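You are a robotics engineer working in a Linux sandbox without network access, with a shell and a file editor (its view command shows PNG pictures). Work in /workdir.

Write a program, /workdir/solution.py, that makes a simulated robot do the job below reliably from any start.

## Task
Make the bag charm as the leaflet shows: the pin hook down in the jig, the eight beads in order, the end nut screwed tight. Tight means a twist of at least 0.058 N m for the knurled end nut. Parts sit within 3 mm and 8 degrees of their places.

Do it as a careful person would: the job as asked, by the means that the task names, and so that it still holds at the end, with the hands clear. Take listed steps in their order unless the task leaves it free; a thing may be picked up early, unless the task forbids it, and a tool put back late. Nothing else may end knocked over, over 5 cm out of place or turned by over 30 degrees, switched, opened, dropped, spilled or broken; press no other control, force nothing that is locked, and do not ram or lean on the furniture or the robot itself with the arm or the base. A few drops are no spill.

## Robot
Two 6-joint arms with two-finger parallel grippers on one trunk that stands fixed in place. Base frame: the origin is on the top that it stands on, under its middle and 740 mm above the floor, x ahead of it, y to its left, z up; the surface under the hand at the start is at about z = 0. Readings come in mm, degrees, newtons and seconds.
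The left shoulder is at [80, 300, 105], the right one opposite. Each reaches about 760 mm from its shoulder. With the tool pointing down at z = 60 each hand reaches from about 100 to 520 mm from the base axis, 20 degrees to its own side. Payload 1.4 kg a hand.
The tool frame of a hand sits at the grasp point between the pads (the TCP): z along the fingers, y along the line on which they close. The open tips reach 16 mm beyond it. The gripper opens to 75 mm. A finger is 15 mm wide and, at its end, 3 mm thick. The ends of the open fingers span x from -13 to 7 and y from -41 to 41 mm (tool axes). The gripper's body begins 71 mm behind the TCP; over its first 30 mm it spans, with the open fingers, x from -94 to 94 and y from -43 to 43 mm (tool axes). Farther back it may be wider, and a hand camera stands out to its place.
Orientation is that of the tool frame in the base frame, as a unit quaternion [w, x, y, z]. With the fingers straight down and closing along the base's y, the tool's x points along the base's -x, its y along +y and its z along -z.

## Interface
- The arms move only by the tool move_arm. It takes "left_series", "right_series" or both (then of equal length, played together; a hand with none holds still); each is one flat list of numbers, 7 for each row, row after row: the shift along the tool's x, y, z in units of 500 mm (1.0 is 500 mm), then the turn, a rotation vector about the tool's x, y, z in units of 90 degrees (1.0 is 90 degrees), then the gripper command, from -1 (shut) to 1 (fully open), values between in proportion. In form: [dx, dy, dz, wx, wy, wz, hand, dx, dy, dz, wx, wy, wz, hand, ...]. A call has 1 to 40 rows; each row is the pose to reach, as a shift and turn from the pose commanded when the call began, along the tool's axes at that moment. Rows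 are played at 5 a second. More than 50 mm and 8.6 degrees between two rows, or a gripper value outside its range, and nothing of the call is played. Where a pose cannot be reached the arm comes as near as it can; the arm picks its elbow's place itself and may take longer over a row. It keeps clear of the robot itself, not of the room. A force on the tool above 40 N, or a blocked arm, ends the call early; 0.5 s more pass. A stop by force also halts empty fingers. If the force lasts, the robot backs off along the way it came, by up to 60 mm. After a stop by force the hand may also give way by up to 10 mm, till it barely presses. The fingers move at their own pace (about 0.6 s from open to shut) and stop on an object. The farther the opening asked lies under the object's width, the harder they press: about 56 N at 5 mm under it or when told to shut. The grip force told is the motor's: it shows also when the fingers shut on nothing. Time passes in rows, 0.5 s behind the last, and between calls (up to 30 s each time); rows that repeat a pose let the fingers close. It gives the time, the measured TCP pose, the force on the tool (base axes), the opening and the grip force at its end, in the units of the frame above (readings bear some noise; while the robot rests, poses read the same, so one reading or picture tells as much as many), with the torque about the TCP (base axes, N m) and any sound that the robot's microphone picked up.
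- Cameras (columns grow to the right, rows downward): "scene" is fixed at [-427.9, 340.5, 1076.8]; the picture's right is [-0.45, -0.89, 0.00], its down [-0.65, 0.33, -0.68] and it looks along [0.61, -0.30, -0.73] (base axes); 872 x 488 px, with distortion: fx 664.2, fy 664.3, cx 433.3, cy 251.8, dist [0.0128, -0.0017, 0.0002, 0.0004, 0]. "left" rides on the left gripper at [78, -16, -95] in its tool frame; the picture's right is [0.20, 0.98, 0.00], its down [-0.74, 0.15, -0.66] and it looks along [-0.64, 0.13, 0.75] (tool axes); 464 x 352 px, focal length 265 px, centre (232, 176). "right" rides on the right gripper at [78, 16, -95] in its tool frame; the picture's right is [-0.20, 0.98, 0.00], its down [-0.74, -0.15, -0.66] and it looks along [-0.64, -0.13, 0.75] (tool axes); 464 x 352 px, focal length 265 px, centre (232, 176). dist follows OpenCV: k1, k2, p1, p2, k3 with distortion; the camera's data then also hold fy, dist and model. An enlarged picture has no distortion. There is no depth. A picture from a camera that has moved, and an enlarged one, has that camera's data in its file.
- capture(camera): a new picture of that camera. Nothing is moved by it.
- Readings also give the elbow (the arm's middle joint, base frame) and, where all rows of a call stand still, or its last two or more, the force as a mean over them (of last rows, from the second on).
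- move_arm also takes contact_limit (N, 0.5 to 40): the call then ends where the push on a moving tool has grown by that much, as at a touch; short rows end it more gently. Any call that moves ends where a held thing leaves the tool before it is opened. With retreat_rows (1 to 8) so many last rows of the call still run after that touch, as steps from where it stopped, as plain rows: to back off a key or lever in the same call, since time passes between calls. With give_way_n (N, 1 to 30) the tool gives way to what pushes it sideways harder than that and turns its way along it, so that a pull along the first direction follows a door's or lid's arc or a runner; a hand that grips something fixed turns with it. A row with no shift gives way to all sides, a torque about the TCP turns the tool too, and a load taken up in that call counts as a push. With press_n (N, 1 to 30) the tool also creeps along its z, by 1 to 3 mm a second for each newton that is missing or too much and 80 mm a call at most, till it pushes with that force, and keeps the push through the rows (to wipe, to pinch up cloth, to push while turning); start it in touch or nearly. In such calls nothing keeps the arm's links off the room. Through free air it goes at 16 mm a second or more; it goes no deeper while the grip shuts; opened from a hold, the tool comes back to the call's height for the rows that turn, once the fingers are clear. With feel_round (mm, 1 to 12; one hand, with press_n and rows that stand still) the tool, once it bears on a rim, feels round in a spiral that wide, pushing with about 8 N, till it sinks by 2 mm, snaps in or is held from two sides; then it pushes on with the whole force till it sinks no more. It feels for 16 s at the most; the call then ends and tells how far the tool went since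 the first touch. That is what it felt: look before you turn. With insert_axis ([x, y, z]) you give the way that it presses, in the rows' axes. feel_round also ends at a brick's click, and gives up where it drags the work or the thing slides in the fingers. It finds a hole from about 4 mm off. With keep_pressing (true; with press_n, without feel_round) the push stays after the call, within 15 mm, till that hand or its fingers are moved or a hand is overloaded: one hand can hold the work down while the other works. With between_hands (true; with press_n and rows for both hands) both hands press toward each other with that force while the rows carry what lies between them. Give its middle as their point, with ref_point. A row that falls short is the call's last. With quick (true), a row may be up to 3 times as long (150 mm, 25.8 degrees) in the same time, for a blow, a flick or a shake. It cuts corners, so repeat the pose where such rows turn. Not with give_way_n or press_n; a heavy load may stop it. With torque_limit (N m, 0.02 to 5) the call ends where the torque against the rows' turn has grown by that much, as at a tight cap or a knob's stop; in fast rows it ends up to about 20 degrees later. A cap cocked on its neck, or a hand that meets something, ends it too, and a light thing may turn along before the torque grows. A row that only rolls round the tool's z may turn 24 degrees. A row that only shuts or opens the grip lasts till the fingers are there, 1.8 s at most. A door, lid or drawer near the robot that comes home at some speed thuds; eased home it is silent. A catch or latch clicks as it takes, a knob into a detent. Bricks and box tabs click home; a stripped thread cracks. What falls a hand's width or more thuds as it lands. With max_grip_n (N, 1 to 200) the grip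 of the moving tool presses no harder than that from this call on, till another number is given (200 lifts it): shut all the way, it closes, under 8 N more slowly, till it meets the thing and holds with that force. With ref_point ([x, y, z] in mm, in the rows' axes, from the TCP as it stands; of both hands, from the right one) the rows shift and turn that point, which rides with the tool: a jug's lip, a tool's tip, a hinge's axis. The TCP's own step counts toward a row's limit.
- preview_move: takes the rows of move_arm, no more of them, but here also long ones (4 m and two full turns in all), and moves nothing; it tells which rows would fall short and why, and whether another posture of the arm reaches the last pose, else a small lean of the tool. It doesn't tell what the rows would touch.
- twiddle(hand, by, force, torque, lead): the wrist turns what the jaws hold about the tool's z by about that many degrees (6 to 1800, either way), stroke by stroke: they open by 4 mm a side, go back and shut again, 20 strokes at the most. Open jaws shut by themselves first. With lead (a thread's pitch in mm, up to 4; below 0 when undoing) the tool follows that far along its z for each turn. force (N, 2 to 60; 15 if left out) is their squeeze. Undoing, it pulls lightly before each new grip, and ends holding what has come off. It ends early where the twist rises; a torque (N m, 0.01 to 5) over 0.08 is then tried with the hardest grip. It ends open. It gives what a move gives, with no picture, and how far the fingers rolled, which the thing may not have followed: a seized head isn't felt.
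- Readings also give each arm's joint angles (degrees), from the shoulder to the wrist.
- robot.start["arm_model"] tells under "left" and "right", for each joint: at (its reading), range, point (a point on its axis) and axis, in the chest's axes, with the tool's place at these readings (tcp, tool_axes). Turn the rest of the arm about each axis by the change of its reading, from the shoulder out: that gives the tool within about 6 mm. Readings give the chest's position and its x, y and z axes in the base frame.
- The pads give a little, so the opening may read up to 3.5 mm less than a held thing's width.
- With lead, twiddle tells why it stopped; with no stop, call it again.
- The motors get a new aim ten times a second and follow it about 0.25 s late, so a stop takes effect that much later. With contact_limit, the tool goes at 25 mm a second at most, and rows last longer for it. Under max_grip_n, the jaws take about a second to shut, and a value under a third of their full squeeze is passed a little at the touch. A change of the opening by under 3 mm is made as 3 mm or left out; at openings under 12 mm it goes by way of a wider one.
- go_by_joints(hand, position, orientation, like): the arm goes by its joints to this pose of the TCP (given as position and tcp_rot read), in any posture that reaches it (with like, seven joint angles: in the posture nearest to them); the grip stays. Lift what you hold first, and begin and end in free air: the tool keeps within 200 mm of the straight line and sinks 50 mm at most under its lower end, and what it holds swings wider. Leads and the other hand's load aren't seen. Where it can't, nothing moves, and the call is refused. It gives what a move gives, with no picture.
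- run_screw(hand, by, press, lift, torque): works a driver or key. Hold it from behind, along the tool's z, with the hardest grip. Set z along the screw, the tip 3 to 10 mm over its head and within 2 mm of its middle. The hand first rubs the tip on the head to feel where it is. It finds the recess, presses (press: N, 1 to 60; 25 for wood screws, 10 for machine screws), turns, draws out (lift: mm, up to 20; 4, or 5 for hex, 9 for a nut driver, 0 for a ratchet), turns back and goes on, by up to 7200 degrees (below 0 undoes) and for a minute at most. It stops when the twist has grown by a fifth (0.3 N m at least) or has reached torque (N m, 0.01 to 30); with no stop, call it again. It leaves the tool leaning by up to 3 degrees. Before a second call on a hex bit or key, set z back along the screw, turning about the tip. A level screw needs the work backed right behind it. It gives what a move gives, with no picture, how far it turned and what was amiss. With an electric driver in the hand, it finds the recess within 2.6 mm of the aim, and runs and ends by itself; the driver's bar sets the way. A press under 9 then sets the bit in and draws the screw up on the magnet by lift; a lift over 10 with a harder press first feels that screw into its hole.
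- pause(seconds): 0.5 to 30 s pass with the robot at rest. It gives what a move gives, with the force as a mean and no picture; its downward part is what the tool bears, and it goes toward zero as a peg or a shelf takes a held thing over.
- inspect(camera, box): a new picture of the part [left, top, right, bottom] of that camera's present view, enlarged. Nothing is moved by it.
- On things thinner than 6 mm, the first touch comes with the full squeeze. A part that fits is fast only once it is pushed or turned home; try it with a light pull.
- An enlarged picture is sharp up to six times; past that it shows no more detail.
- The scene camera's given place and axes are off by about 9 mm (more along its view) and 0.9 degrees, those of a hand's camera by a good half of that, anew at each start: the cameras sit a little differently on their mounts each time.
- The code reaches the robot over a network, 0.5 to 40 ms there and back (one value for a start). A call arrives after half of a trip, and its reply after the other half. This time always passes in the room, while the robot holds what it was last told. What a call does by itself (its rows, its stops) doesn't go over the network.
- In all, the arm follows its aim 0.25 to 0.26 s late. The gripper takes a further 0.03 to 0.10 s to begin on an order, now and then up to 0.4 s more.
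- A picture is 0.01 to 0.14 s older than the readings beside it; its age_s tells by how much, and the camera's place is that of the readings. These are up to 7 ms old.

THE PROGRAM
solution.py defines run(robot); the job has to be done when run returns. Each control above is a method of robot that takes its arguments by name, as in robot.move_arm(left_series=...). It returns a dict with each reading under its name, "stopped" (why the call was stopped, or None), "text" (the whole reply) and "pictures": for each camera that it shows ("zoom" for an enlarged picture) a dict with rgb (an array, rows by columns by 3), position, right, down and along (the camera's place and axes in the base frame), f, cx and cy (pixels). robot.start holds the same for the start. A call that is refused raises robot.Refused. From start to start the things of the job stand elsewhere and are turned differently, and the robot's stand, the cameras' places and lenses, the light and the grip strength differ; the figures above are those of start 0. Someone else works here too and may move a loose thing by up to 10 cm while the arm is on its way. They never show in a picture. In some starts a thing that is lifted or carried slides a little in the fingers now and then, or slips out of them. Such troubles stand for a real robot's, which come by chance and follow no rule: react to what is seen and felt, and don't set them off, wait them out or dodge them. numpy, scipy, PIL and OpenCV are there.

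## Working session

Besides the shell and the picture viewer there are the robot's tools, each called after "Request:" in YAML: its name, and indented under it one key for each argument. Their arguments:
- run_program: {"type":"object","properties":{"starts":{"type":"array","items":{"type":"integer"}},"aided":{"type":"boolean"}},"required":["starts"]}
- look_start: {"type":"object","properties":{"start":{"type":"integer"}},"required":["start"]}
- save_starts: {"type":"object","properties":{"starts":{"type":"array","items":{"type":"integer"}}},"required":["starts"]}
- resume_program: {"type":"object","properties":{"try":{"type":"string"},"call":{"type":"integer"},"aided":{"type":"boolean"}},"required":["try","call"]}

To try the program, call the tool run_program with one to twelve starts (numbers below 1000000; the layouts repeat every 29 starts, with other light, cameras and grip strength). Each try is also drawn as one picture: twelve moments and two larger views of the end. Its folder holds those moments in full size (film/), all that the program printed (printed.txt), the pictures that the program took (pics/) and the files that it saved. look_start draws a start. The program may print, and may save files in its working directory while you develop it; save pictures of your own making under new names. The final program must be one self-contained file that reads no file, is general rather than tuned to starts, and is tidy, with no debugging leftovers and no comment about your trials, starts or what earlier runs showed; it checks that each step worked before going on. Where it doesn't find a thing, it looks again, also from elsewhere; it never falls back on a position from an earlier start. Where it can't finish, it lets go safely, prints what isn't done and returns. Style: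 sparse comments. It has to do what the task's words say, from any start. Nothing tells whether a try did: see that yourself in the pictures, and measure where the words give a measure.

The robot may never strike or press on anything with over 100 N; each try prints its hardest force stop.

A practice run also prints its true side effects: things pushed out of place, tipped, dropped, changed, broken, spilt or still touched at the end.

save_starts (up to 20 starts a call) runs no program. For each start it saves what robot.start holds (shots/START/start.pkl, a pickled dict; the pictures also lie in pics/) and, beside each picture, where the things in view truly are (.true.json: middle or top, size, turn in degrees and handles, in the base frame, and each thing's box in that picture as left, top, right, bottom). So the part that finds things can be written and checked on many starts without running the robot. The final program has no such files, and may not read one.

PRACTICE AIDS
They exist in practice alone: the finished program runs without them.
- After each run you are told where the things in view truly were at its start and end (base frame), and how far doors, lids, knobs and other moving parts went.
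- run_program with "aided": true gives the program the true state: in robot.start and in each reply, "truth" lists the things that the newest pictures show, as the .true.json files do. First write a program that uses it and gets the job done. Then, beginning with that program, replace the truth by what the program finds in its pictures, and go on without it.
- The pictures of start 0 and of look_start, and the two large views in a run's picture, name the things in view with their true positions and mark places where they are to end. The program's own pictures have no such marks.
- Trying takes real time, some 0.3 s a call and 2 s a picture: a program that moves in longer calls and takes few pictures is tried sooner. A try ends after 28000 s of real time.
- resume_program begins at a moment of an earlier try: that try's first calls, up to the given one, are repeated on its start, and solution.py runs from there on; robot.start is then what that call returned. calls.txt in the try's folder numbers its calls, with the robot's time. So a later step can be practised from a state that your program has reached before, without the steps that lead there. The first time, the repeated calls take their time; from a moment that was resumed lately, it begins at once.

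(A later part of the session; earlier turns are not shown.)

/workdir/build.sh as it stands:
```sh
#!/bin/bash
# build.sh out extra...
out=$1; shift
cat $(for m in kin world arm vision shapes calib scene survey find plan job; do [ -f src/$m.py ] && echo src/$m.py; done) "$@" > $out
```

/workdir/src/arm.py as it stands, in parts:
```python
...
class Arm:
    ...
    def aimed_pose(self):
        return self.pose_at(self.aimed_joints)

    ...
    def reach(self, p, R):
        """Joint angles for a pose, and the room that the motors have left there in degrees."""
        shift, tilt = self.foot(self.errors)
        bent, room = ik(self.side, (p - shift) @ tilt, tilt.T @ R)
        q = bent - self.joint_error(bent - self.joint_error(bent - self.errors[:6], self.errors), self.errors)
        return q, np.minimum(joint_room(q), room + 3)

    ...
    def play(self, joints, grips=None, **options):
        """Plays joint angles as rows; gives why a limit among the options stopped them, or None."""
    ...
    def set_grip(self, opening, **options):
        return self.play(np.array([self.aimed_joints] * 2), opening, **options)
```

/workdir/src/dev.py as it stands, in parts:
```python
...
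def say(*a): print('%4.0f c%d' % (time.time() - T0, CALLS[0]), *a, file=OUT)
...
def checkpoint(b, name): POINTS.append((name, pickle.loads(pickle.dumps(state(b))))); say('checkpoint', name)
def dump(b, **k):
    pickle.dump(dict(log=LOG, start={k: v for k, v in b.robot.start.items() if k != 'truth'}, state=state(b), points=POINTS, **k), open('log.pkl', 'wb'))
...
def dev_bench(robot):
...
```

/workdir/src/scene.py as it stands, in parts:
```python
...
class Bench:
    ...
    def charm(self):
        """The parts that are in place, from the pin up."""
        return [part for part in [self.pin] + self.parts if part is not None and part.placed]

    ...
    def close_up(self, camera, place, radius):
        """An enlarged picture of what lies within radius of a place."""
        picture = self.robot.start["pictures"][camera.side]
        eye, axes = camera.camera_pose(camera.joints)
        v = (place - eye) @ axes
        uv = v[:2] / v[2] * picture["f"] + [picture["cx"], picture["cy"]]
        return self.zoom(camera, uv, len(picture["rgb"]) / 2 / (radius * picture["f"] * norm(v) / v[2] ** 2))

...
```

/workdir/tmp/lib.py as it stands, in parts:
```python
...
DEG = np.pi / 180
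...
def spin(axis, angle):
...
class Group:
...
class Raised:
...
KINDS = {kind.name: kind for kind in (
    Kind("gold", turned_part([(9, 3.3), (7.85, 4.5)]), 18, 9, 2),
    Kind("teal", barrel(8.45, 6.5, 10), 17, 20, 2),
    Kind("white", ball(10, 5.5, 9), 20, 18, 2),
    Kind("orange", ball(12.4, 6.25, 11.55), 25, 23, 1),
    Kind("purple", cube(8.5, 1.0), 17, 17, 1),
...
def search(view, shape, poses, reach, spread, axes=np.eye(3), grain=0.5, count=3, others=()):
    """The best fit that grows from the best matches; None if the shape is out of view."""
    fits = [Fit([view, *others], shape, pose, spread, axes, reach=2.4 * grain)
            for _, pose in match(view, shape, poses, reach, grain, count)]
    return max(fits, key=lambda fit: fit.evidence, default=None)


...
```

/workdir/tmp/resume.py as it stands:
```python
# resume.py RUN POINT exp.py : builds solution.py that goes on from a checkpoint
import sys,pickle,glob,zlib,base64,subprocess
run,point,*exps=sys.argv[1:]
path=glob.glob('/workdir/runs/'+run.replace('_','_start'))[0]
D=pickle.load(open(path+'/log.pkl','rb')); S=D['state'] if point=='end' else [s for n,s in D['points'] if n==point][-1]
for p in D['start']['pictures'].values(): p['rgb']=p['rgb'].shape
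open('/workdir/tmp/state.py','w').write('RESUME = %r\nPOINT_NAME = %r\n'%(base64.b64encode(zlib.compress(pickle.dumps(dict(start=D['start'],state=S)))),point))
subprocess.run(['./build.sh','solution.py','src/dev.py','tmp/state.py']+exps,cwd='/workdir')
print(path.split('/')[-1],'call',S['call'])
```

```bash
cd /workdir && cat src/kin.py src/world.py src/arm.py
```

```text
"""Makes the beaded bag charm: pin into the jig, eight beads in order, end nut tight.

Lengths are in mm and angles in radians, unless a name or a call says degrees.
"""
import itertools

import cv2
import numpy as np
from scipy import ndimage
from scipy.optimize import least_squares
from scipy.spatial.transform import Rotation

SIDE = {"left": 1, "right": -1}
DOWN = np.diag([-1.0, 1.0, -1.0])
X, Y, UP = np.eye(3)
DEG = np.pi / 180


class Trouble(Exception):
    """A step did not work."""


# ---------------------------------------------------------------- geometry

def spin(axis, angle):
    angle = np.asarray(angle, float)
    i, j = (axis + 1) % 3, (axis + 2) % 3
    R = np.zeros(angle.shape + (3, 3))
    R[..., axis, axis] = 1
    R[..., i, i] = R[..., j, j] = np.cos(angle)
    R[..., j, i] = np.sin(angle)
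    R[..., i, j] = -np.sin(angle)
    return R


def norm(v):
    return np.linalg.norm(v, axis=-1)


def unit(v):
    v = np.asarray(v, float)
    return v / np.maximum(norm(v), 1e-9)[..., None]


def turn(vector):
    return Rotation.from_rotvec(vector).as_matrix()


def rotvec(R):
    return Rotation.from_matrix(R).as_rotvec()


def wrap(angle, period=2 * np.pi):
    return (angle + period / 2) % period - period / 2


def bearing(v):
    return np.arctan2(v[..., 1], v[..., 0])


def angle_between(a, b):
    return np.arccos(np.clip(np.sum(unit(a) * unit(b), -1), -1, 1))


def axes_along(z):
    """The least turn that brings the vertical to z."""
    axis = np.cross(UP, z)
    return turn((unit(axis) if norm(axis) > 1e-9 else X) * angle_between(UP, z))


def orient(heading, tilt):
    """Tool axes: the closing line level, the fingers leaning ahead by tilt."""
    return spin(2, heading) @ spin(1, -np.asarray(tilt)) @ DOWN


def grid(*ranges):
    return [g.ravel() for g in np.meshgrid(*ranges, indexing="ij")]


# -------------------------------------------------------------- kinematics

UPPER_ARM = np.array([0, 0, 264.0])
FOREARM = np.array([245.0, 0, 60])
WRIST = np.array([0, 0, -74.0])
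HAND = np.array([-44, 0, -166.3])


def shoulder(side):
    return np.array([60.0, 300.0 * SIDE[side], 105.0])


def chain(side, q):
    """Shoulder, elbow, wrist, wrist centre and TCP, and the tool's axes."""
    q = np.moveaxis(np.asarray(q, float), -1, 0)
    R = spin(2, q[0])
    points = [shoulder(side) + R @ (20 * X)]
    for pitch, link in ((q[1], UPPER_ARM), (q[2] - np.pi / 2, FOREARM), (q[3] - np.pi / 2, WRIST)):
        R = R @ spin(1, pitch)
        points.append(points[-1] + R @ link)
    R = R @ spin(0, -q[4]) @ spin(2, -q[5])
    points.append(points[-1] + R @ HAND)
    return np.stack(points, -2), R @ DOWN


def fk(side, q):
    points, R = chain(side, q)
    return points[..., 4, :], R


def ik(side, p, R):
    """Joint angles for a pose, and their least distance from a limit in degrees."""
    R = R @ DOWN
    c = p - R @ HAND - shoulder(side)
    yaw = bearing(c)
    M = spin(2, -yaw) @ R
    pitch = np.arctan2(M[..., 0, 2], M[..., 2, 2])
    x = norm(c[..., :2]) - 20 - WRIST[2] * np.sin(pitch)
    z = c[..., 2] - WRIST[2] * np.cos(pitch)
    upper, fore = norm(UPPER_ARM), norm(FOREARM)
    stretch = (x * x + z * z - upper ** 2 - fore ** 2) / (2 * upper * fore)
    bend = np.arccos(np.clip(stretch, -1, 1))
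    lean = np.arctan2(x, z) - np.arctan2(fore * np.sin(bend), upper + fore * np.cos(bend))
    elbow = bend + np.arctan2(FOREARM[2], FOREARM[0])
    q = np.stack([yaw, lean, elbow, pitch + np.pi - lean - elbow,
                  np.arcsin(np.clip(M[..., 1, 2], -1, 1)), -np.arctan2(M[..., 1, 0], M[..., 1, 1])], -1)
    return q, joint_room(q)


def joint_room(q):
    low, high = np.array([[-148, -88, 28, -88, -88, -118], [148, 118, 175, 88, 88, 118]])
    return np.minimum(q / DEG - low, high - q / DEG).min(-1)


def gravity_load(side, q):
    """Rough torque of the arm's weight about each joint, in N m."""
    points, R = chain(side, q)
    q = np.asarray(q)
    across = spin(2, q[..., 0]) @ Y
    wrist_axis = -spin(2, q[..., 0]) @ spin(1, q[..., 1:4].sum(-1) - np.pi) @ X
    axes = [across, across, across, wrist_axis, R[..., 2]]
    P = np.moveaxis(points, -2, 0)
    masses = [(1.4, (P[0] + P[1]) / 2), (1.0, (P[1] + P[2]) / 2), (0.45, (P[2] + P[3]) / 2),
              (0.4, P[3] + R @ [0, 0, 20]), (0.6, P[3] + R @ [8, 0, 90])]
    load = [sum(m * np.sum(np.cross(c - P[min(j, 3)], -UP) * axes[j], -1) for m, c in masses[j:])
            for j in range(5)]
    return 9.81e-3 * np.stack([0 * load[0]] + load, -1)


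# --------------------------------------------------------------- obstacles

LEAFLET_WIDTH, LEAFLET_LENGTH, LEAFLET_LEAN = 420.0, 297.0, 27 * DEG
# the camera mast and the arms' feet, as rods with a radius
POSTS = [(0 * UP, 40 * UP, 52), (0 * UP, np.array([-90.0, 0, 700]), 36)]
POSTS += [(shoulder(side) * [1, 1, 0], shoulder(side), 48) for side in SIDE]


def hand_spheres(side, opening):
    """The gripper as rows of x, y, z and radius in the tool's axes."""
    finger = [(14.4, (-3.5, 0.5, 4.4), 1.6), (10, (-7, -1, 4.6), 1.9), (5, (-11.5, -3.5, 4.6), 2.2),
              (-1, (-16, -6, 4.3), 2.6), (-8, (-20, -8, 3.5), 3.5), (-17, (-23, -10, 2), 6),
              (-30, (-30, -15, 0), 9), (-48, (-44, -23, -2), 13)]
    rows = [(x, s * (opening / 2 + r), z, r) for z, xs, r in finger for x in xs for s in (-1, 1)]
    rows += [(x, y, -86, 19) for x in (-77, -55, -33, -11) for y in (-26, 0, 26)]
    rows += [(-44, 0, -120, 34), (-44, 0, -166, 42), (82, -16 * SIDE[side], -100, 21),
             (50, -10 * SIDE[side], -115, 11), (15, -5 * SIDE[side], -128, 11)]
    return np.array(rows, float)


def arm_spheres(points, R, hand):
    """Centres and radii of spheres that cover an arm's links; the hand's come first."""
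    centres = [points[..., 4:, :] + hand[:, :3] @ np.swapaxes(R, -1, -2)]
    radii = [hand[:, 3]]
    for link, shares, radius in ((2, (0, 0.5), 44), (1, (0, 0.2, 0.4, 0.6, 0.8), 44), (0, (0.3, 0.55, 0.8), 38)):
        a, b = points[..., link:link + 1, :], points[..., link + 1:link + 2, :]
        centres.append(a + np.array(shares)[:, None] * (b - a))
        radii.append([radius] * len(shares))
    return np.concatenate(centres, -2), np.concatenate(radii)


def to_box(points, centre, yaw, half):
    d = np.abs((points - centre) @ spin(2, yaw)) - half
    return norm(np.maximum(d, 0)) + np.minimum(d.max(-1), 0)


def to_rod(points, a, b, radius):
    along = np.clip((points - a) @ (b - a) / max((b - a) @ (b - a), 1e-9), 0, 1)
    return norm(points - a - along[..., None] * (b - a)) - radius


def to_feet(points):
    plates = [to_box(points, shoulder(side) * [1, 1, 0], 0.0, np.array([37, 102, 20])) for side in SIDE]
    return np.min(plates + [to_rod(points, *post) for post in POSTS], 0)


def to_leaflet(points, foot, yaw):
    """The leaflet's lower edge runs along its x through foot; it leans back toward its y."""
    x, y, z = np.moveaxis((points - foot) @ spin(2, yaw), -1, 0)
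    d = np.stack([z * np.sin(LEAFLET_LEAN) - y * np.cos(LEAFLET_LEAN), np.abs(x) - LEAFLET_WIDTH / 2,
                  z - LEAFLET_LENGTH * np.cos(LEAFLET_LEAN)], -1)
    return norm(np.maximum(d, 0)) + np.minimum(d.max(-1), 0)


def find_path(start, goal, clearance, margin):
    """Joint-space corners of a short way that keeps the margin, except near its ends."""
    ends = clearance(np.array([start, goal])) - 1.0

    def clear(a, b):
        q = np.linspace(a, b, int(np.abs(b - a).sum() / (3 * DEG)) + 2)
        allowed = np.minimum(ends[0] + 150 * np.abs(q - start).max(1), ends[1] + 150 * np.abs(q - goal).max(1))
        return np.all(clearance(q) >= np.minimum(margin, allowed))

    def raised(q, by):
        return np.clip(q + by * np.array([0, -1.0, 0.2, 0.3, 0, 0]), [-9, -1.2, 0.6, -1.4, -9, -9], [9, 9, 2.9, 1.4, 9, 9])

    ways = [[]]
    for by in np.array([6, 12, 20, 30, 45]) * DEG:
        ways += [[raised((start + goal) / 2, by)], [raised(start, by), raised(goal, by)]]
    rng = np.random.default_rng(0)
    for spread in np.linspace(10, 45, 300) * DEG:
        vias = np.array([start, goal]) + rng.normal(0, spread, (2, 6)) * [0.6, 1, 1, 1, 0.6, 0.6]
        vias = raised(vias, spread)
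        if joint_room(vias).min() > 5:
            ways += [list(vias[:1]), list(vias[1:]), list(vias)]
    for vias in ways:
        path = [start] + vias + [goal]
        if all(clear(a, b) for a, b in zip(path, path[1:])):
            return path
    raise Trouble("no clear way for the arm")


# -------------------------------------------------------------------- arms

def picture_axes(picture):
    axes = np.array([picture["right"], picture["down"], picture["along"]], float).T
    return Rotation.from_matrix(axes).as_matrix()


class Arm:
    """One arm with its camera. Joint angles are the motors'; poses are true ones, by the calibration."""

    # joint offsets, sag per N m, camera shift and turn, shift and tilt of the arm's foot, wrist play
    USUAL = np.r_[np.array([0, 0.4, 0, 0, 0, 0, 0, 0.03, 0.08, 0.2, 0.6, 0]) * DEG, np.zeros(6), 2.7, 0, 0,
                  np.array([0, -0.9, 0.3]) * DEG]
    SPREAD = np.r_[np.array([1, 0.7, 0.7, 2.8, 1.8, 3, 0.001, 0.06, 0.1, 0.4, 0.6, 0.3]) * DEG, 3.5, 3.5, 9.0,
                   [0.5 * DEG] * 3, 3.5, 3.0, 3.0, np.array([0.35, 0.4, 0.2]) * DEG]

    def __init__(self, robot, side):
        self.robot, self.side = robot, side
        self.errors = self.USUAL.copy()
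        self.reading = robot.start
        self.aim = self.read_pose()
        self.grip, self.load, self.refused = self.opening, np.zeros((0, 4)), []
        picture = robot.start["pictures"][side]
        p, R = self.aim
        self.mount = R.T @ (picture["position"] - p), R.T @ picture_axes(picture)

    @property
    def opening(self):
        return self.reading[self.side + "_opening"]

    def read_pose(self):
        w, *xyz = self.reading[self.side + "_tcp_rot"]
        return np.array(self.reading[self.side + "_position"]), Rotation.from_quat(xyz + [w]).as_matrix()

    @property
    def joints(self):
        return ik(self.side, *self.read_pose())[0]

    @property
    def aimed_joints(self):
        return ik(self.side, *self.aim)[0]

    @property
    def pose(self):
        return self.pose_at(self.joints)

    @property
    def aimed_pose(self):
        return self.pose_at(self.aimed_joints)

    def joint_error(self, q, errors):
        load = gravity_load(self.side, q)
        return errors[:6] + errors[6:12] * load + np.eye(6)[4] * errors[23] * np.tanh(load / 0.1)

    def foot(self, errors):
        place, tilt = shoulder(self.side) * [1, 1, 0], turn([*errors[21:23], 0])
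        return place + errors[18:21] + 235 * errors[3] * X - tilt @ place, tilt

    def links(self, q, errors=None):
        errors = self.errors if errors is None else errors
        points, R = chain(self.side, q + self.joint_error(q, errors))
        shift, tilt = self.foot(errors)
        return shift + points @ tilt.T, tilt @ R

    def pose_at(self, q, errors=None):
        points, R = self.links(q, errors)
        return points[..., 4, :], R

    def reach(self, p, R):
        """Joint angles for a pose, and the room that the motors have left there in degrees."""
        shift, tilt = self.foot(self.errors)
        bent, room = ik(self.side, (p - shift) @ tilt, tilt.T @ R)
        q = bent - self.joint_error(bent - self.joint_error(bent - self.errors[:6], self.errors), self.errors)
        return q, np.minimum(joint_room(q), room + 3)

    def spheres(self, q, opening):
        return arm_spheres(*self.links(q), np.r_[hand_spheres(self.side, opening), self.load])

    def camera_in_tool(self, errors=None):
        errors = self.errors if errors is None else errors
        return self.mount[0] + self.mount[1] @ errors[12:15], self.mount[1] @ turn(errors[15:18])

    def camera_pose(self, q, errors=None):
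        p, R = self.pose_at(q, errors)
        shift, axes = self.camera_in_tool(errors)
        return p + R @ shift, R @ axes

    def picture_joints(self, picture):
        R = picture_axes(picture) @ self.mount[1].T
        return ik(self.side, picture["position"] - R @ self.mount[0], R)[0]

    def play(self, joints, grips=None, **options):
        """Plays joint angles as rows; gives why a limit among the options stopped them, or None."""
        points, axes = fk(self.side, joints)
        grips = np.broadcast_to(self.grip if grips is None else grips, len(joints))
        for first in range(0, len(joints), 40):
            part = slice(first, first + 40)
            p, R = self.aim
            rows = np.c_[(points[part] - p) @ R / 500, rotvec(R.T @ axes[part]) / (np.pi / 2),
                         np.clip(grips[part] / 37.5 - 1, -1, 1)]
            self.reading = self.robot.move_arm(**{self.side + "_series": rows.ravel().tolist()}, **options)
            self.aim, self.grip = (points[part][-1], axes[part][-1]), grips[part][-1]
            why = self.reading["stopped"]
            if why and "limit" in "".join(options) and self.opening > 1:
                self.aim = self.read_pose()
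                return why
            if why or (self.strayed(2.5) and any("out of reach" in key for key in self.reading)):
                self.aim = self.read_pose()
                self.refused.append(joints[part][-1])
                raise Trouble(why or "the arm fell short of a pose")
        return None

    def strayed(self, by):
        p, R = self.read_pose()
        return norm(p - self.aim[0]) + 150 * norm(rotvec(R.T @ self.aim[1])) > by

    def pace(self, joints, step):
        """Rows along a finely sampled way: even steps, eased at both ends."""
        points, axes = fk(self.side, joints)
        turns = norm(rotvec(np.swapaxes(axes[:-1], 1, 2) @ axes[1:]))
        cost = np.maximum(norm(np.diff(points, axis=0)) / step, turns / min(7.5 * DEG, step * 0.5 * DEG))
        cost = np.r_[0, np.cumsum(cost + 1e-9)]
        count = int(np.ceil(cost[-1])) + 1
        speed = np.ones(count)
        speed[[0, -1]] = 0.5
        at = np.cumsum(speed) / speed.sum() * cost[-1]
        return np.stack([np.interp(at, cost, j) for j in joints.T], 1)

    def follow(self, corners, step=36.0, grip=None):
        corners = [self.aimed_joints] + list(corners)
        fine = np.concatenate([np.linspace(a, b, 40) for a, b in zip(corners, corners[1:])])
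        self.play(self.pace(fine, step), grip)
        if self.strayed(10):
            self.aim = self.read_pose()

    def line(self, p, R=None, step=12.0, grip=None, **options):
        """Moves the aim straight to a pose."""
        p0, R0 = self.aimed_pose
        share = np.linspace(0, 1, 30)[:, None]
        swing = np.zeros(3) if R is None else rotvec(R0.T @ R)
        joints, room = self.reach(p0 + share * (p - p0), R0 @ turn(share * swing))
        if room.min() < min(0, room[0] - 0.5):
            raise Trouble("a pose is out of reach")
        return self.play(self.pace(joints, step), grip, **options)

    def shift(self, by, swing=(0, 0, 0), **options):
        p, R = self.aimed_pose
        return self.line(p + by, turn(swing) @ R, **options)

    def go(self, p, R=None, tolerance=0.7, tries=3, **options):
        """Moves straight until the pose that is read is the given one."""
        R = self.pose[1] if R is None else R
        for _ in range(tries):
            why = self.shift(p - self.pose[0], rotvec(R @ self.pose[1].T), **options)
            if why or norm(p - self.pose[0]) < tolerance:
                return why

    def set_grip(self, opening, **options):
        return self.play(np.array([self.aimed_joints] * 2), opening, **options)
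```

```bash
cd /workdir && cut -c1-260 runs/018_start27/out.txt | head -70
```

```text
 350 c625 checkpoint s0
 366 c628 turned 0 nut (array([0.89, 1.21, 2.52]), np.float64(0.53), array([0.  , 0.02, 1.  ])) tcp [286.2  11.1 191.1] F [-3.4, 3.5, 0.4] T [-0.03, 0.0, 0.09] open 14.2 10.2
 371 c631  back nut (array([-0.74, -0.61,  1.92]), np.float64(0.66), array([0.  , 0.01, 1.  ])) tcp [276.1   3.9 191.3] F [-2.1, 4.9, -3.1] T [-0.03, -0.01, -0.03] open 24.1 0.1
 371 c631 checkpoint s1
 386 c634 turned 1 nut (array([0.84, 1.22, 2.31]), np.float64(0.57), array([-0.  ,  0.02,  1.  ])) tcp [285.3  11.9 190.6] F [-4.3, 3.0, 0.5] T [-0.01, 0.03, 0.1] open 14.5 11.4
 391 c637  back nut (array([-0.88, -0.59,  1.82]), np.float64(0.65), array([-0.  ,  0.02,  1.  ])) tcp [276.5   3.9 191.1] F [2.1, -4.9, 2.4] T [0.04, 0.08, -0.06] open 23.5 0.1
 391 c637 checkpoint s2
 407 c640 turned 2 nut (array([0.79, 1.26, 2.  ]), np.float64(0.54), array([0.01, 0.01, 1.  ])) tcp [285.2  10.8 191. ] F [-3.6, 2.2, 0.2] T [0.02, -0.02, 0.05] open 14.5 12.9
 412 c643  back nut (array([-0.49, -0.56,  1.35]), np.float64(0.67), array([0.  , 0.01, 1.  ])) tcp [277.2   3.8 191.6] F [0.5, -3.2, 1.9] T [0.02, 0.0, 0.01] open 24.4 0.1
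 412 c643 checkpoint s3
 428 c646 turned 3 nut (array([0.83, 1.34, 1.8 ]), np.float64(0.59), array([0.  , 0.01, 1.  ])) tcp [285.5  10.  191.5] F [-4.9, 3.3, 0.5] T [0.04, -0.02, 0.1] open 14.2 15.0
 432 c649  back nut (array([-0.91, -0.69,  1.41]), np.float64(0.64), array([0.  , 0.01, 1.  ])) tcp [275.9   3.6 190.6] F [0.1, 3.7, -2.5] T [-0.03, 0.01, -0.07] open 24.1 0.1
 432 c649 checkpoint s4
 448 c652 turned 4 nut (array([0.87, 1.39, 1.75]), np.float64(0.57), array([0.  , 0.02, 1.  ])) tcp [285.7  11.4 190.4] F [-3.3, 2.7, -0.6] T [-0.04, -0.01, 0.08] open 14.5 12.3
 453 c655  back nut (array([-0.93, -0.66,  1.22]), np.float64(0.66), array([0.  , 0.01, 1.  ])) tcp [275.9   3.7 191. ] F [-1.5, 4.8, -2.9] T [-0.04, 0.06, -0.05] open 23.5 0.1
 453 c655 checkpoint s5
 472 c658 turned 5 nut (array([0.89, 1.39, 1.43]), np.float64(0.6), array([0.  , 0.01, 1.  ])) tcp [285.1  10.9 190.7] F [-5.5, 2.4, -0.1] T [0.04, -0.01, 0.07] open 14.5 13.8
 477 c661  back nut (array([-1.1 , -0.83,  1.18]), np.float64(0.66), array([-0.  ,  0.01,  1.  ])) tcp [276.2   3.  190.9] F [1.2, -0.9, -0.2] T [0.0, -0.02, -0.01] open 23.5 0.1
 477 c661 checkpoint s6
 494 c664 turned 6 nut (array([0.86, 1.46, 1.31]), np.float64(0.57), array([0.  , 0.01, 1.  ])) tcp [285.7  10.7 190.1] F [-3.3, 2.1, 0.0] T [0.0, -0.02, 0.06] open 14.2 13.0
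 498 c667  back nut (array([-1.25, -0.83,  1.06]), np.float64(0.65), array([0.  , 0.01, 1.  ])) tcp [276.6   3.2 191.3] F [-0.7, 1.5, -1.1] T [0.0, -0.02, -0.04] open 24.1 0.1
 498 c667 checkpoint s7
 520 c670 turned 7 nut (array([0.83, 1.19, 1.07]), np.float64(0.64), array([-0.  ,  0.01,  1.  ])) tcp [285.    9.7 190.7] F [-2.6, 2.2, -0.8] T [-0.02, 0.05, 0.07] open 14.5 11.6
 525 c673  back nut (array([-1.12, -0.81,  0.92]), np.float64(0.68), array([0.  , 0.01, 1.  ])) tcp [276.1   3.  190.6] F [-1.3, 3.0, -2.4] T [-0.04, 0.0, -0.06] open 23.5 0.0
 525 c673 checkpoint s8
 543 c676 turned 8 nut (array([0.86, 1.77, 1.72]), np.float64(0.57), array([0.  , 0.03, 1.  ])) tcp [284.7  11.9 190.5] F [-3.6, 2.1, 0.5] T [0.01, 0.01, 0.09] open 14.5 14.3
 548 c679  back nut (array([-0.81, -0.64,  0.65]), np.float64(0.67), array([0.  , 0.03, 1.  ])) tcp [276.7   2.9 190.7] F [-0.1, 5.3, -3.6] T [-0.07, 0.05, -0.07] open 24.4 0.1
 548 c679 checkpoint s9
 564 c682 turned 9 nut None tcp [284.6  10.1 191.2] F [-4.1, 2.1, 0.4] T [-0.01, -0.03, 0.09] open 14.2 10.5
 573 c685  back nut (array([-0.64, -0.5 ,  0.43]), np.float64(0.65), array([0.01, 0.04, 1.  ])) tcp [276.    3.3 190.9] F [-1.2, 5.4, -3.6] T [0.01, 0.07, -0.02] open 24.1 0.0
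 573 c685 checkpoint s10
 591 c688 turned 10 nut None tcp [284.7  10.5 191.2] F [-3.4, 1.7, 0.0] T [-0.02, -0.05, 0.11] open 14.2 10.9
 600 c691  back nut (array([-0.68, -0.48,  0.52]), np.float64(0.64), array([0.  , 0.04, 1.  ])) tcp [275.7   3.4 190.9] F [-1.8, 5.4, -3.4] T [-0.05, 0.02, -0.03] open 24.1 0.0
 600 c691 checkpoint s11
 617 c694 turned 11 nut None tcp [284.1  10.  190.9] F [-4.5, 2.9, -0.1] T [-0.08, 0.01, 0.04] open 14.2 12.1
 624 c697  back nut (array([-0.86, -0.56,  0.58]), np.float64(0.63), array([0.  , 0.04, 1.  ])) tcp [276.2   2.7 191. ] F [-0.4, 5.6, -3.8] T [-0.02, 0.06, -0.06] open 24.4 0.0
 624 c697 checkpoint s12
 639 c699    TEXT move_arm stopped in row 15 (left hand): the held thing left the tool; the commanded pose is now the measured one
 639 c699 Traceback (most recent call last):
  File "solution.py", line 2262, in run
    stroke(-span); gap(b,arm,'turned %d'%n)
    ~~~~~~^^^^^^^
  File "solution.py", line 2258, in stroke
    return arm.play(arm.reach(c+S@(p-c)+np.linspace(0,dz,n+1)[1:,None]*UP,S@T)[0],grip,**k)
           ~~~~~~~~^^^^^^^^^^^^^^^^^^^^^^^^^^^^^^^^^^^^^^^^^^^^^^^^^^^^^^^^^^^^^^^^^^^^^^^^
  File "solution.py", line 2213, in logged_play
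    why = _play(self, joints, *a, **k); p, R = self.read_pose()
  File "solution.py", line 340, in play
    raise Trouble(why or "the arm fell short of a pose")
<run_path>.Trouble: stopped in row 15 (left hand): the held thing left the tool; the commanded pose is now the measured one
```

View /workdir/runs/018_start27/film.png

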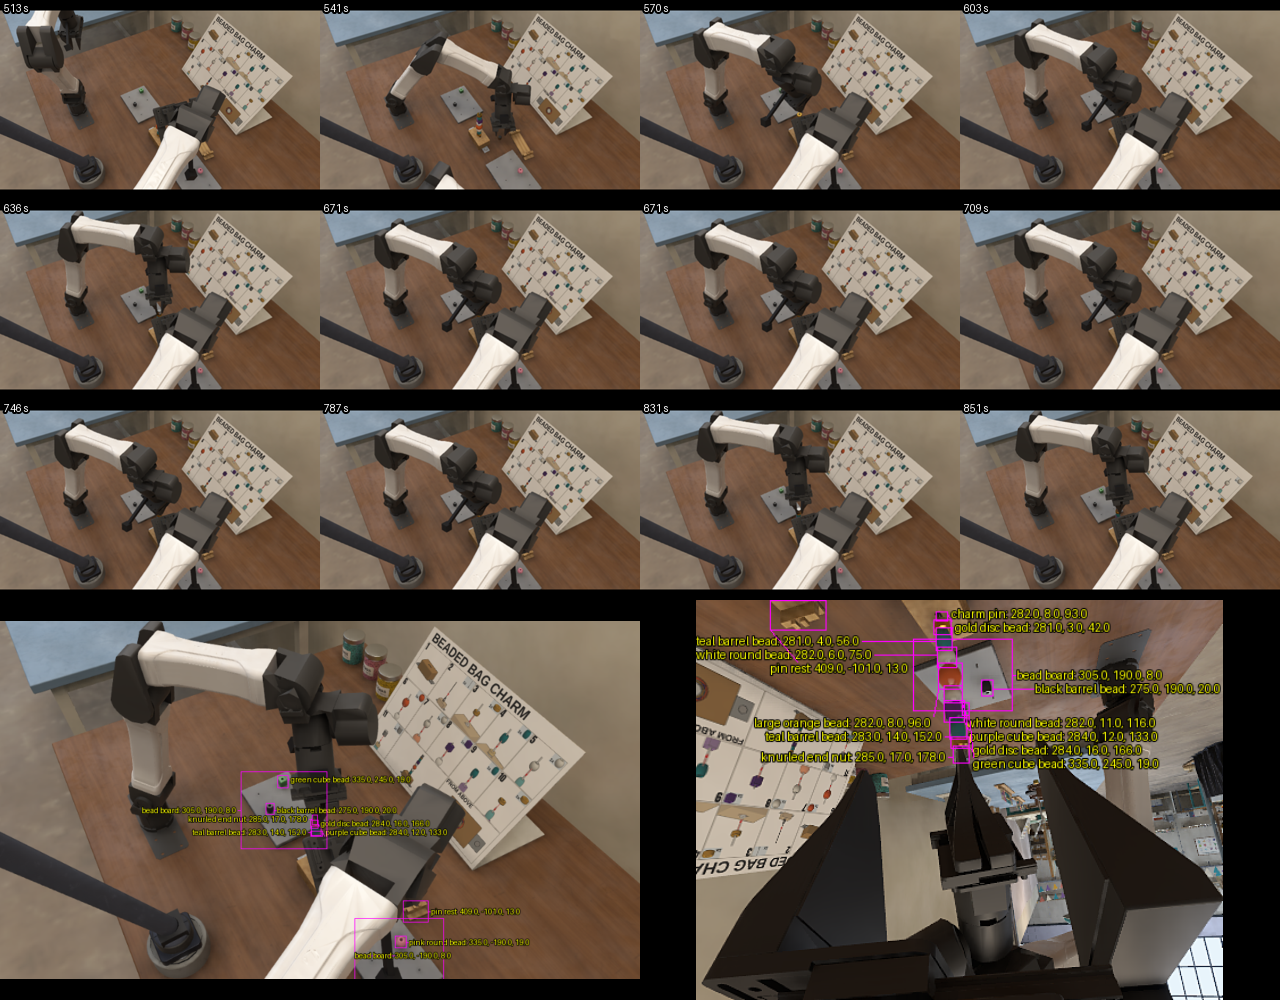

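```bash
cd /workdir && cat tmp/show.py && cat tmp/lastv.py && cat src/dev.py && python tmp/lastv.py 12 018_start27
```

```text
import sys,pickle,glob,cv2,numpy as np
def render(e,w=340):
    im=cv2.imdecode(e['png'],1)[...,::-1].copy(); k=w/im.shape[1]
    im=cv2.resize(im,None,fx=k,fy=k,interpolation=cv2.INTER_AREA); s=''
    for uv,score,_ in e['marks'].values():
        for u in (uv*k).astype(int): im[max(u[1],0):u[1]+1,max(u[0],0):u[0]+1]=(0,255,0)
        s+=' %.2f'%score
    cv2.putText(im,'%d %s %s%s'%(e['n'],e['side'][0],e['tag'][:10],s[:22]),(2,12),0,.42,(0,255,255),1)
    out=np.zeros((int(w*352/464),w,3),np.uint8); h=min(len(out),len(im)); out[:h,:im.shape[1]]=im[:h,:w]; return out
def montage(ims,cols):
    while len(ims)%cols: ims.append(ims[0]*0)
    return np.vstack([np.hstack(ims[i:i+cols]) for i in range(0,len(ims),cols)])
if __name__=='__main__':
    ims=[];w=340
    for a in sys.argv[1:]:
        if a[0]=='w': w=int(a[1:])
        elif '_' in a: L=pickle.load(open(glob.glob('/workdir/runs/'+a.replace('_','_start'))[0]+'/log.pkl','rb'))['log']
        elif a[0].isalpha(): ims+=[render(e,w) for e in L if e['tag']==a]
        elif '-' in a: i,j=map(int,a.split('-')); ims+=[render(e,w) for e in L[i:j+1]]
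        else: ims.append(render(L[int(a)],w))
    cv2.imwrite('/workdir/tmp/o.png',montage(ims,min(len(ims),1380//w)))
import sys,pickle,glob,subprocess
args=[]
for r in sys.argv[2:]:
    n=len(pickle.load(open(glob.glob('/workdir/runs/'+r.replace('_','_start'))[0]+'/log.pkl','rb'))['log'])
    args+=[r,'%d-%d'%(n-int(sys.argv[1]),n-1)]
subprocess.run(['python','/workdir/tmp/show.py','w276']+args)


# ---- development helpers
import pickle, time, traceback, base64, zlib, sys, os
np.set_printoptions(precision=2, suppress=True, linewidth=200)
LOG = []
OUT = open('out.txt', 'w', buffering=1)
T0 = time.time()
CALLS = [0]
def say(*a): print('%4.0f c%d' % (time.time() - T0, CALLS[0]), *a, file=OUT)
def caller(skip=('make_view', 'logged_view', 'zoom', 'close_up', 'capture', '<listcomp>', '<genexpr>', 'caller')):
    f = sys._getframe(1)
    while f.f_code.co_name in skip: f = f.f_back
    return f.f_code.co_name
_make_view = Bench.make_view
def logged_view(self, camera, picture):
    v = _make_view(self, camera, picture); tag = caller()
    v.entry = dict(tag=tag, side=v.camera.side, png=cv2.imencode('.jpg' if tag == 'gather_views' else '.png', v.rgb)[1], f=v.f, centre=v.centre, joints=v.joints, table=v.table, call=CALLS[0],
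                   hands=[(a.side, q, o) for a, q, o in v.hands], marks={}, n=len(LOG))
    LOG.append(v.entry); return v
Bench.make_view = logged_view
def mark(views, shape, fit):
    for v in views:
        if hasattr(v, 'entry'):
            uv = seen_edges(v, shape, fit.pose)[1]; old = v.entry['marks'].get(id(shape))
            if old is None or len(views) > 1 or fit.evidence >= old[2]: v.entry['marks'][id(shape)] = (uv.astype(np.float32), fit.score, fit.evidence if len(views) == 1 else 1e9)
_fit = Fit.__init__
def logged_fit(self, views, shape, *a, **k):
    _fit(self, views, shape, *a, **k); mark(views, shape, self)
Fit.__init__ = logged_fit
def state(b):
    return dict(errors=[c.errors for c in b.cameras], leaflet=b.leaflet, doubt=b.leaflet_doubt, boards=b.boards, jig=b.jig, rest=b.rest, more=dict(clutter=b.clutter), tables=b.tables,
                parts=[(p.kind.name, p.p, p.R) for p in b.parts], flags=[{k: v for k, v in vars(p).items() if k not in ('kind', 'p', 'R')} for p in b.parts],
                pin=None if b.pin is None else b.pin.pose, pinflags=None if b.pin is None else {k: v for k, v in vars(b.pin).items() if k not in ('kind', 'p', 'R')},
                arms={s: (a.aim, a.grip, a.reading and {k: v for k, v in a.reading.items() if k not in ('pictures', 'truth')}) for s, a in b.arms.items()}, call=CALLS[0])
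POINTS = []
def checkpoint(b, name): POINTS.append((name, pickle.loads(pickle.dumps(state(b))))); say('checkpoint', name)
def dump(b, **k):
    pickle.dump(dict(log=LOG, start={k: v for k, v in b.robot.start.items() if k != 'truth'}, state=state(b), points=POINTS, **k), open('log.pkl', 'wb'))
class Proxy:
    def __init__(self, robot, start=None):
        self.real, self.start, self.Refused = robot, start or robot.start, robot.Refused
    def __getattr__(self, name):
        def call(**k):
            CALLS[0] += 1
            r = getattr(self.real, name)(**k)
            odd = [l for l in r.get('text', '').split('\n') if l.strip() and not l.startswith(('time', 'left_', 'right_', 'chest', 'left joints', 'right joints'))]
            if odd and name not in ('inspect', 'capture'): say('   TEXT', name, ' | '.join(odd)[:500])
            return r
        return call
def brief(x):
    if isinstance(x, Part): return '%s@%s z%s' % (x.kind.name if x.kind else 'pin', x.p.round(1), x.R[:, 2].round(2))
    if isinstance(x, Kind): return x.name
    if isinstance(x, Arm): return x.side
    if isinstance(x, Fit): return 'fit(%s z%s s%.2f e%.0f sh%.2f)' % (x.p.round(1), x.R[:, 2].round(2), x.score, x.evidence, x.shown)
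    if isinstance(x, View): return 'v%d' % x.entry['n'] if hasattr(x, 'entry') else 'view'
    if isinstance(x, np.ndarray): return str(x.round(2)) if x.size < 8 else 'arr'
    if isinstance(x, (str, bool, int, type(None))): return str(x)
    if isinstance(x, float): return '%.2f' % x
    if isinstance(x, (list, tuple)): return '(' + ','.join(map(brief, x[:4])) + ')' if len(x) < 5 else '[%d]' % len(x)
    if type(x).__name__ == 'Grasp': return 'grasp(%s hp%s axis%s open%.0f)' % (x.arm.side, x.p.round(1), x.R[:, 2].round(2), x.opening)
    return ''
DEPTH = [0]
def trace_calls(*names):
    def wrap_(fn):
        def traced(*a, **k):
            DEPTH[0] += 1; pad = ' ' * DEPTH[0]; head = fn.__name__ + '(' + ' '.join(filter(None, map(brief, a))) + ')'
            try: r = fn(*a, **k); say(pad + head, '->', brief(r)); return r
            except Trouble as e: say(pad + head, 'TROUBLE', e); raise
            finally: DEPTH[0] -= 1
        return traced
    for n in names:
        if '.' in n: c, m = n.split('.'); setattr(globals()[c], m, wrap_(getattr(globals()[c], m)))
        else: globals()[n] = wrap_(globals()[n])
STRAYS = []
_play = Arm.play
def logged_play(self, joints, *a, **k):
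    why = _play(self, joints, *a, **k); p, R = self.read_pose()
    off, ang = norm(p - self.aim[0]), norm(rotvec(R.T @ self.aim[1])) / DEG
    if (off > 8 or ang > 2.5) and STRAYS.append(0) is None and len(STRAYS) < 12: say('   STRAYED %s %.1f mm %.1f deg rows %d' % (self.side, off, ang, len(joints)), self.joints / DEG, self.aimed_joints / DEG)
    return why
Arm.play = logged_play
def restore(b, S):
    for c, e in zip(b.cameras, S['errors']): c.errors = e
    b.leaflet, b.leaflet_doubt, b.boards, b.jig, b.rest, b.tables = [S[k] for k in ('leaflet', 'doubt', 'boards', 'jig', 'rest', 'tables')]
    b.parts = [Part(KINDS[k], (p, R)) for k, p, R in S['parts']]
    for p, f in zip(b.parts, S['flags']): vars(p).update(f)
    b.pin = None if S['pin'] is None else Pin(S['pin'])
    if b.pin: vars(b.pin).update(S['pinflags'])
    for s, a in b.arms.items(): a.aim, a.grip, a.reading = S['arms'][s]
    vars(b).update(S.get('more', {}))
def dev_bench(robot):
    if 'RESUME' not in globals(): return Bench(Proxy(robot))
    D = pickle.loads(zlib.decompress(base64.b64decode(RESUME)))
    for p in D['start']['pictures'].values(): p['rgb'] = np.zeros(p['rgb'], np.uint8)
    b = Bench(Proxy(robot, D['start'])); restore(b, D['state']); CALLS[0] = D['state']['call']
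    for a in b.arms.values():
        a.reading = robot.start if 'left_position' in robot.start else a.reading
        if a.strayed(6): a.aim = a.read_pose()
    return bTraceback (most recent call last):
  File "/workdir/tmp/lastv.py", line 4, in <module>
    n=len(pickle.load(open(glob.glob('/workdir/runs/'+r.replace('_','_start'))[0]+'/log.pkl','rb'))['log'])
                           ~~~~~~~~~~~~~~~~~~~~~~~~~~~~~~~~~~~~~~~~~~~~~~~~~~~^^^
IndexError: list index out of range
```

View /workdir/tmp/o.png

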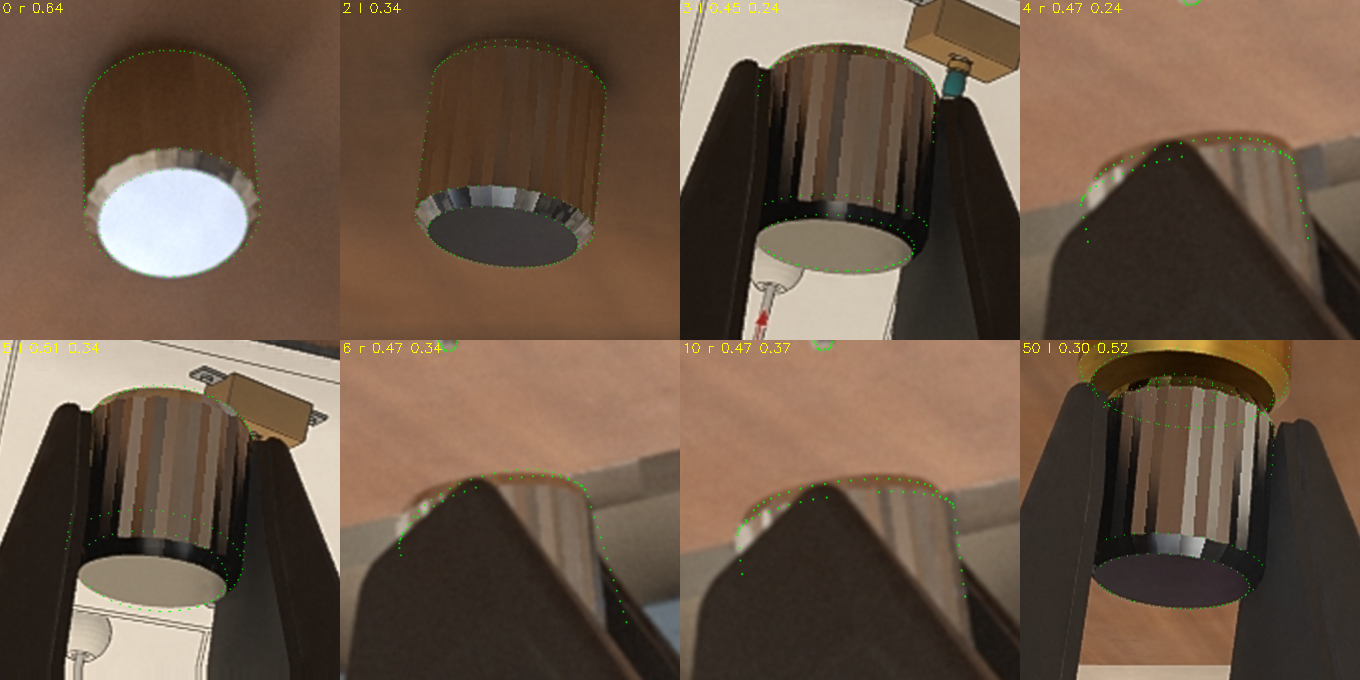

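```bash
cd /workdir && python tmp/show.py 018_27 0 1 10 11 14 15 16 17 18 19 22 23
```

```text
(no output)
```

View /workdir/tmp/o.png

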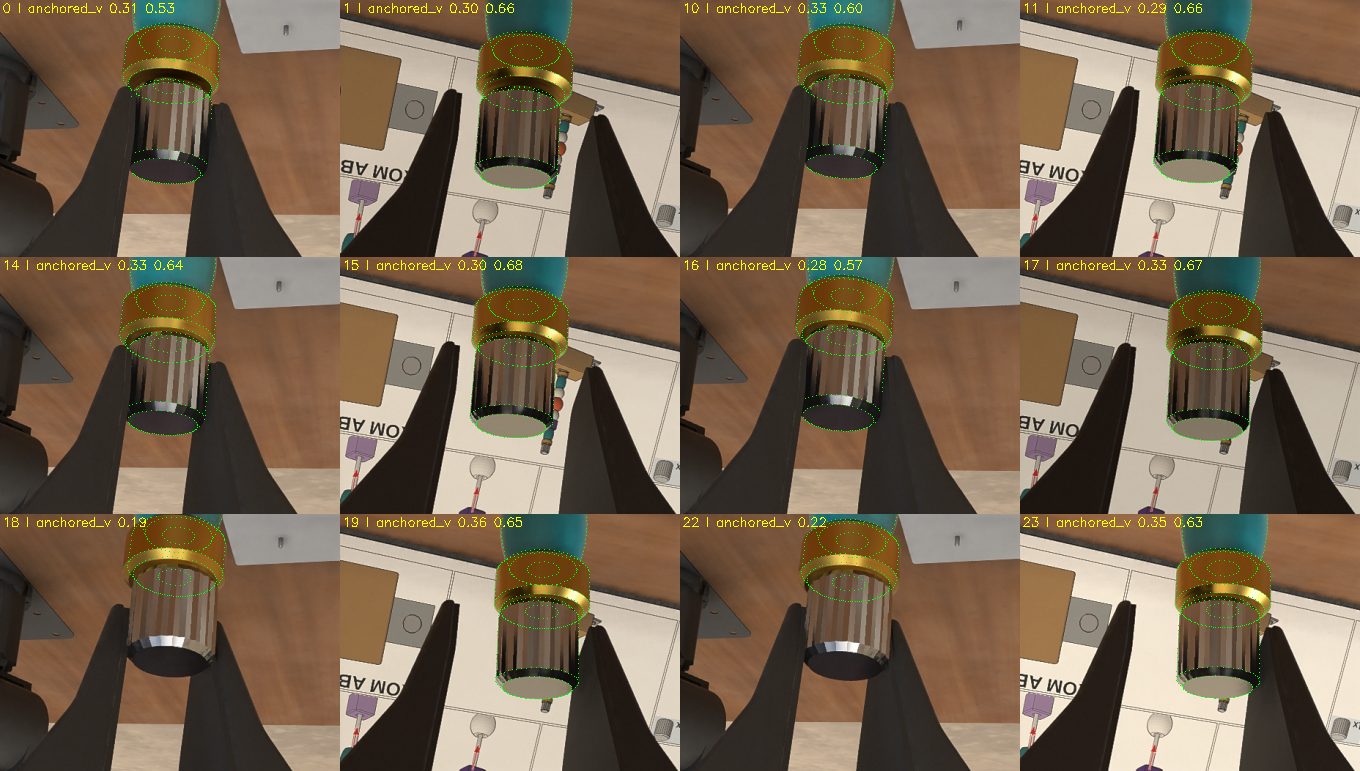

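```bash
cd /workdir
cat > src/exp11.py <<'E'
def gap(b,arm,tag):
    pin=b.pin; ch=b.charm()
    anchor=Group(*[Raised(p.kind.shape,(p.p-pin.p)[2]-137) for p in ch[-2:]]),(pin.at(137),pin.R)
    v=b.close_up(arm,pin.at(145),24)
    f=search(v,KINDS['nut'].shape,[(pin.at(145),pin.R)],10,[3,3,3,.03,.03,.03],grain=.3)
    p,T=arm.pose
    r=arm.reading; s=arm.side
    say(tag,'nut',f and ((f.p-pin.at(137+7.6)).round(2),round(f.score,2),((f.p-p)@T).round(1)),'F',r[s+'_force'],'T',r[s+'_torque'],'open',arm.opening,r[s+'_finger_force'])
    return f
def run(robot):
    b=dev_bench(robot)
    try:
        arm=b.arms['left']; gp=np.array([-.3,-.4,13.]); span=120*DEG
        home=arm.aimed_pose; c=home[0]+home[1]@gp
        def at(a):
            S=spin(2,a); return arm.reach(c+S@(home[0]-c),S@home[1])[0]
        def now(): 
            M=arm.aimed_pose[1]@home[1].T; return np.arctan2(M[1,0],M[0,0])
        def stroke(to,rate=8.3,**k):
            a=now(); n=int(abs(to-a)/(rate*DEG))+1
            why=arm.play(at(np.linspace(a,to,n+1)[1:]),None,**k); say('  stroke %.0f -> %.0f'%(a/DEG,now()/DEG),k,why); return why
        stops=0
        for n in range(5):
            checkpoint(b,'s%d'%n)
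            arm.set_grip(0,max_grip_n=15)
            why=stroke(-span,6,torque_limit=0.05); gap(b,arm,'turned %d'%n)
            arm.set_grip(24)
            stroke(0); gap(b,arm,' back')
            stops+=bool(why)
            if stops>1: break
        for grip,limits in ((15,(.05,.08,.11,.15,.2)),(25,(.15,.2,.3)),(40,(.3,.45)),(200,(.45,.7))):
            for lim in limits:
                checkpoint(b,'g%d_%d'%(grip,lim*100))
                arm.set_grip(0,max_grip_n=grip)
                why=stroke(-32*DEG,3,torque_limit=lim); gap(b,arm,'grip %d'%grip)
                arm.set_grip(24); stroke(0)
                if not why: break
    except Exception as e: say(traceback.format_exc())
    dump(b)
E
python tmp/resume.py 018_27 s7 src/exp11.py
```

```text
018_start27 call 667
```

Request:
resume_program:
  try: "018_start27"
  call: 667

```text
start 27: the program ran to its end; ended at 855 s after 37 calls; force stops 0; side effects: none; picture: runs/019_start27/film.png
truly, at the start (base frame, mm): charm pin middle [409.0, -98.0, 22.0], turned -8.0 degrees; gold disc bead middle [138.0, -37.0, 5.0], turned 92.0 degrees; teal barrel bead middle [490.0, 158.0, 10.0], turned -73.0 degrees; white round bead middle [109.0, 106.0, 9.0], turned -151.0 degrees; large orange bead middle [484.0, 6.0, 12.0], turned -174.0 degrees; white round bead middle [194.0, -55.0, 9.0], turned 120.0 degrees; purple cube bead middle [355.0, 15.0, 9.0], turned -107.0 degrees; teal barrel bead middle [420.0, 41.0, 10.0], turned -1.0 degrees; gold disc bead middle [198.0, -197.0, 5.0], turned 96.0 degrees; knurled end nut middle [353.0, -38.0, 8.0], turned -115.0 degrees; green cube bead middle [335.0, 245.0, 19.0], turned -90.0 degrees; pink round bead middle [335.0, -190.0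, 19.0], turned -90.0 degrees; bead board middle [305.0, 190.0, 8.0], turned -90.0 degrees; bead board middle [305.0, -190.0, 8.0], turned -90.0 degrees; black barrel bead middle [275.0, 190.0, 20.0], turned -90.0 degrees; pin rest middle [409.0, -101.0, 13.0], turned -98.0 degrees
truly, at the end (base frame, mm): gold disc bead middle [280.0, 1.0, 42.0], turned -167.0 degrees; teal barrel bead middle [281.0, 0.0, 56.0], turned -47.0 degrees; white round bead middle [280.0, 0.0, 116.0], turned 165.0 degrees; large orange bead middle [281.0, 0.0, 95.0], turned 162.0 degrees; white round bead middle [281.0, 0.0, 75.0], turned 61.0 degrees; purple cube bead middle [281.0, 0.0, 133.0], turned -97.0 degrees; teal barrel bead middle [280.0, 0.0, 152.0], turned -83.0 degrees; gold disc bead middle [280.0, 1.0, 166.0], turned 60.0 degrees; knurled end nut middle [280.0, 0.0, 178.0], turned -49.0 degrees; pin rest middle [409.0, -101.0, 13.0], turned -98.0 degrees; pink round bead middle [335.0, -190.0, 19.0], turned -90.0 degrees; black barrel bead middle [275.0, 190.0, 20.0], turned -90.0 degrees; bead board middle [305.0, -190.0, 8.0], turned -90.0 degrees; bead board middle [305.0, 190.0, 8.0], turned -90.0 degrees; green cube bead middle [335.0, 245.0, 19.0], turned -90.0 degrees; leaflet middle [662.0, 64.0, 133.0], turned -94.0 degrees
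```

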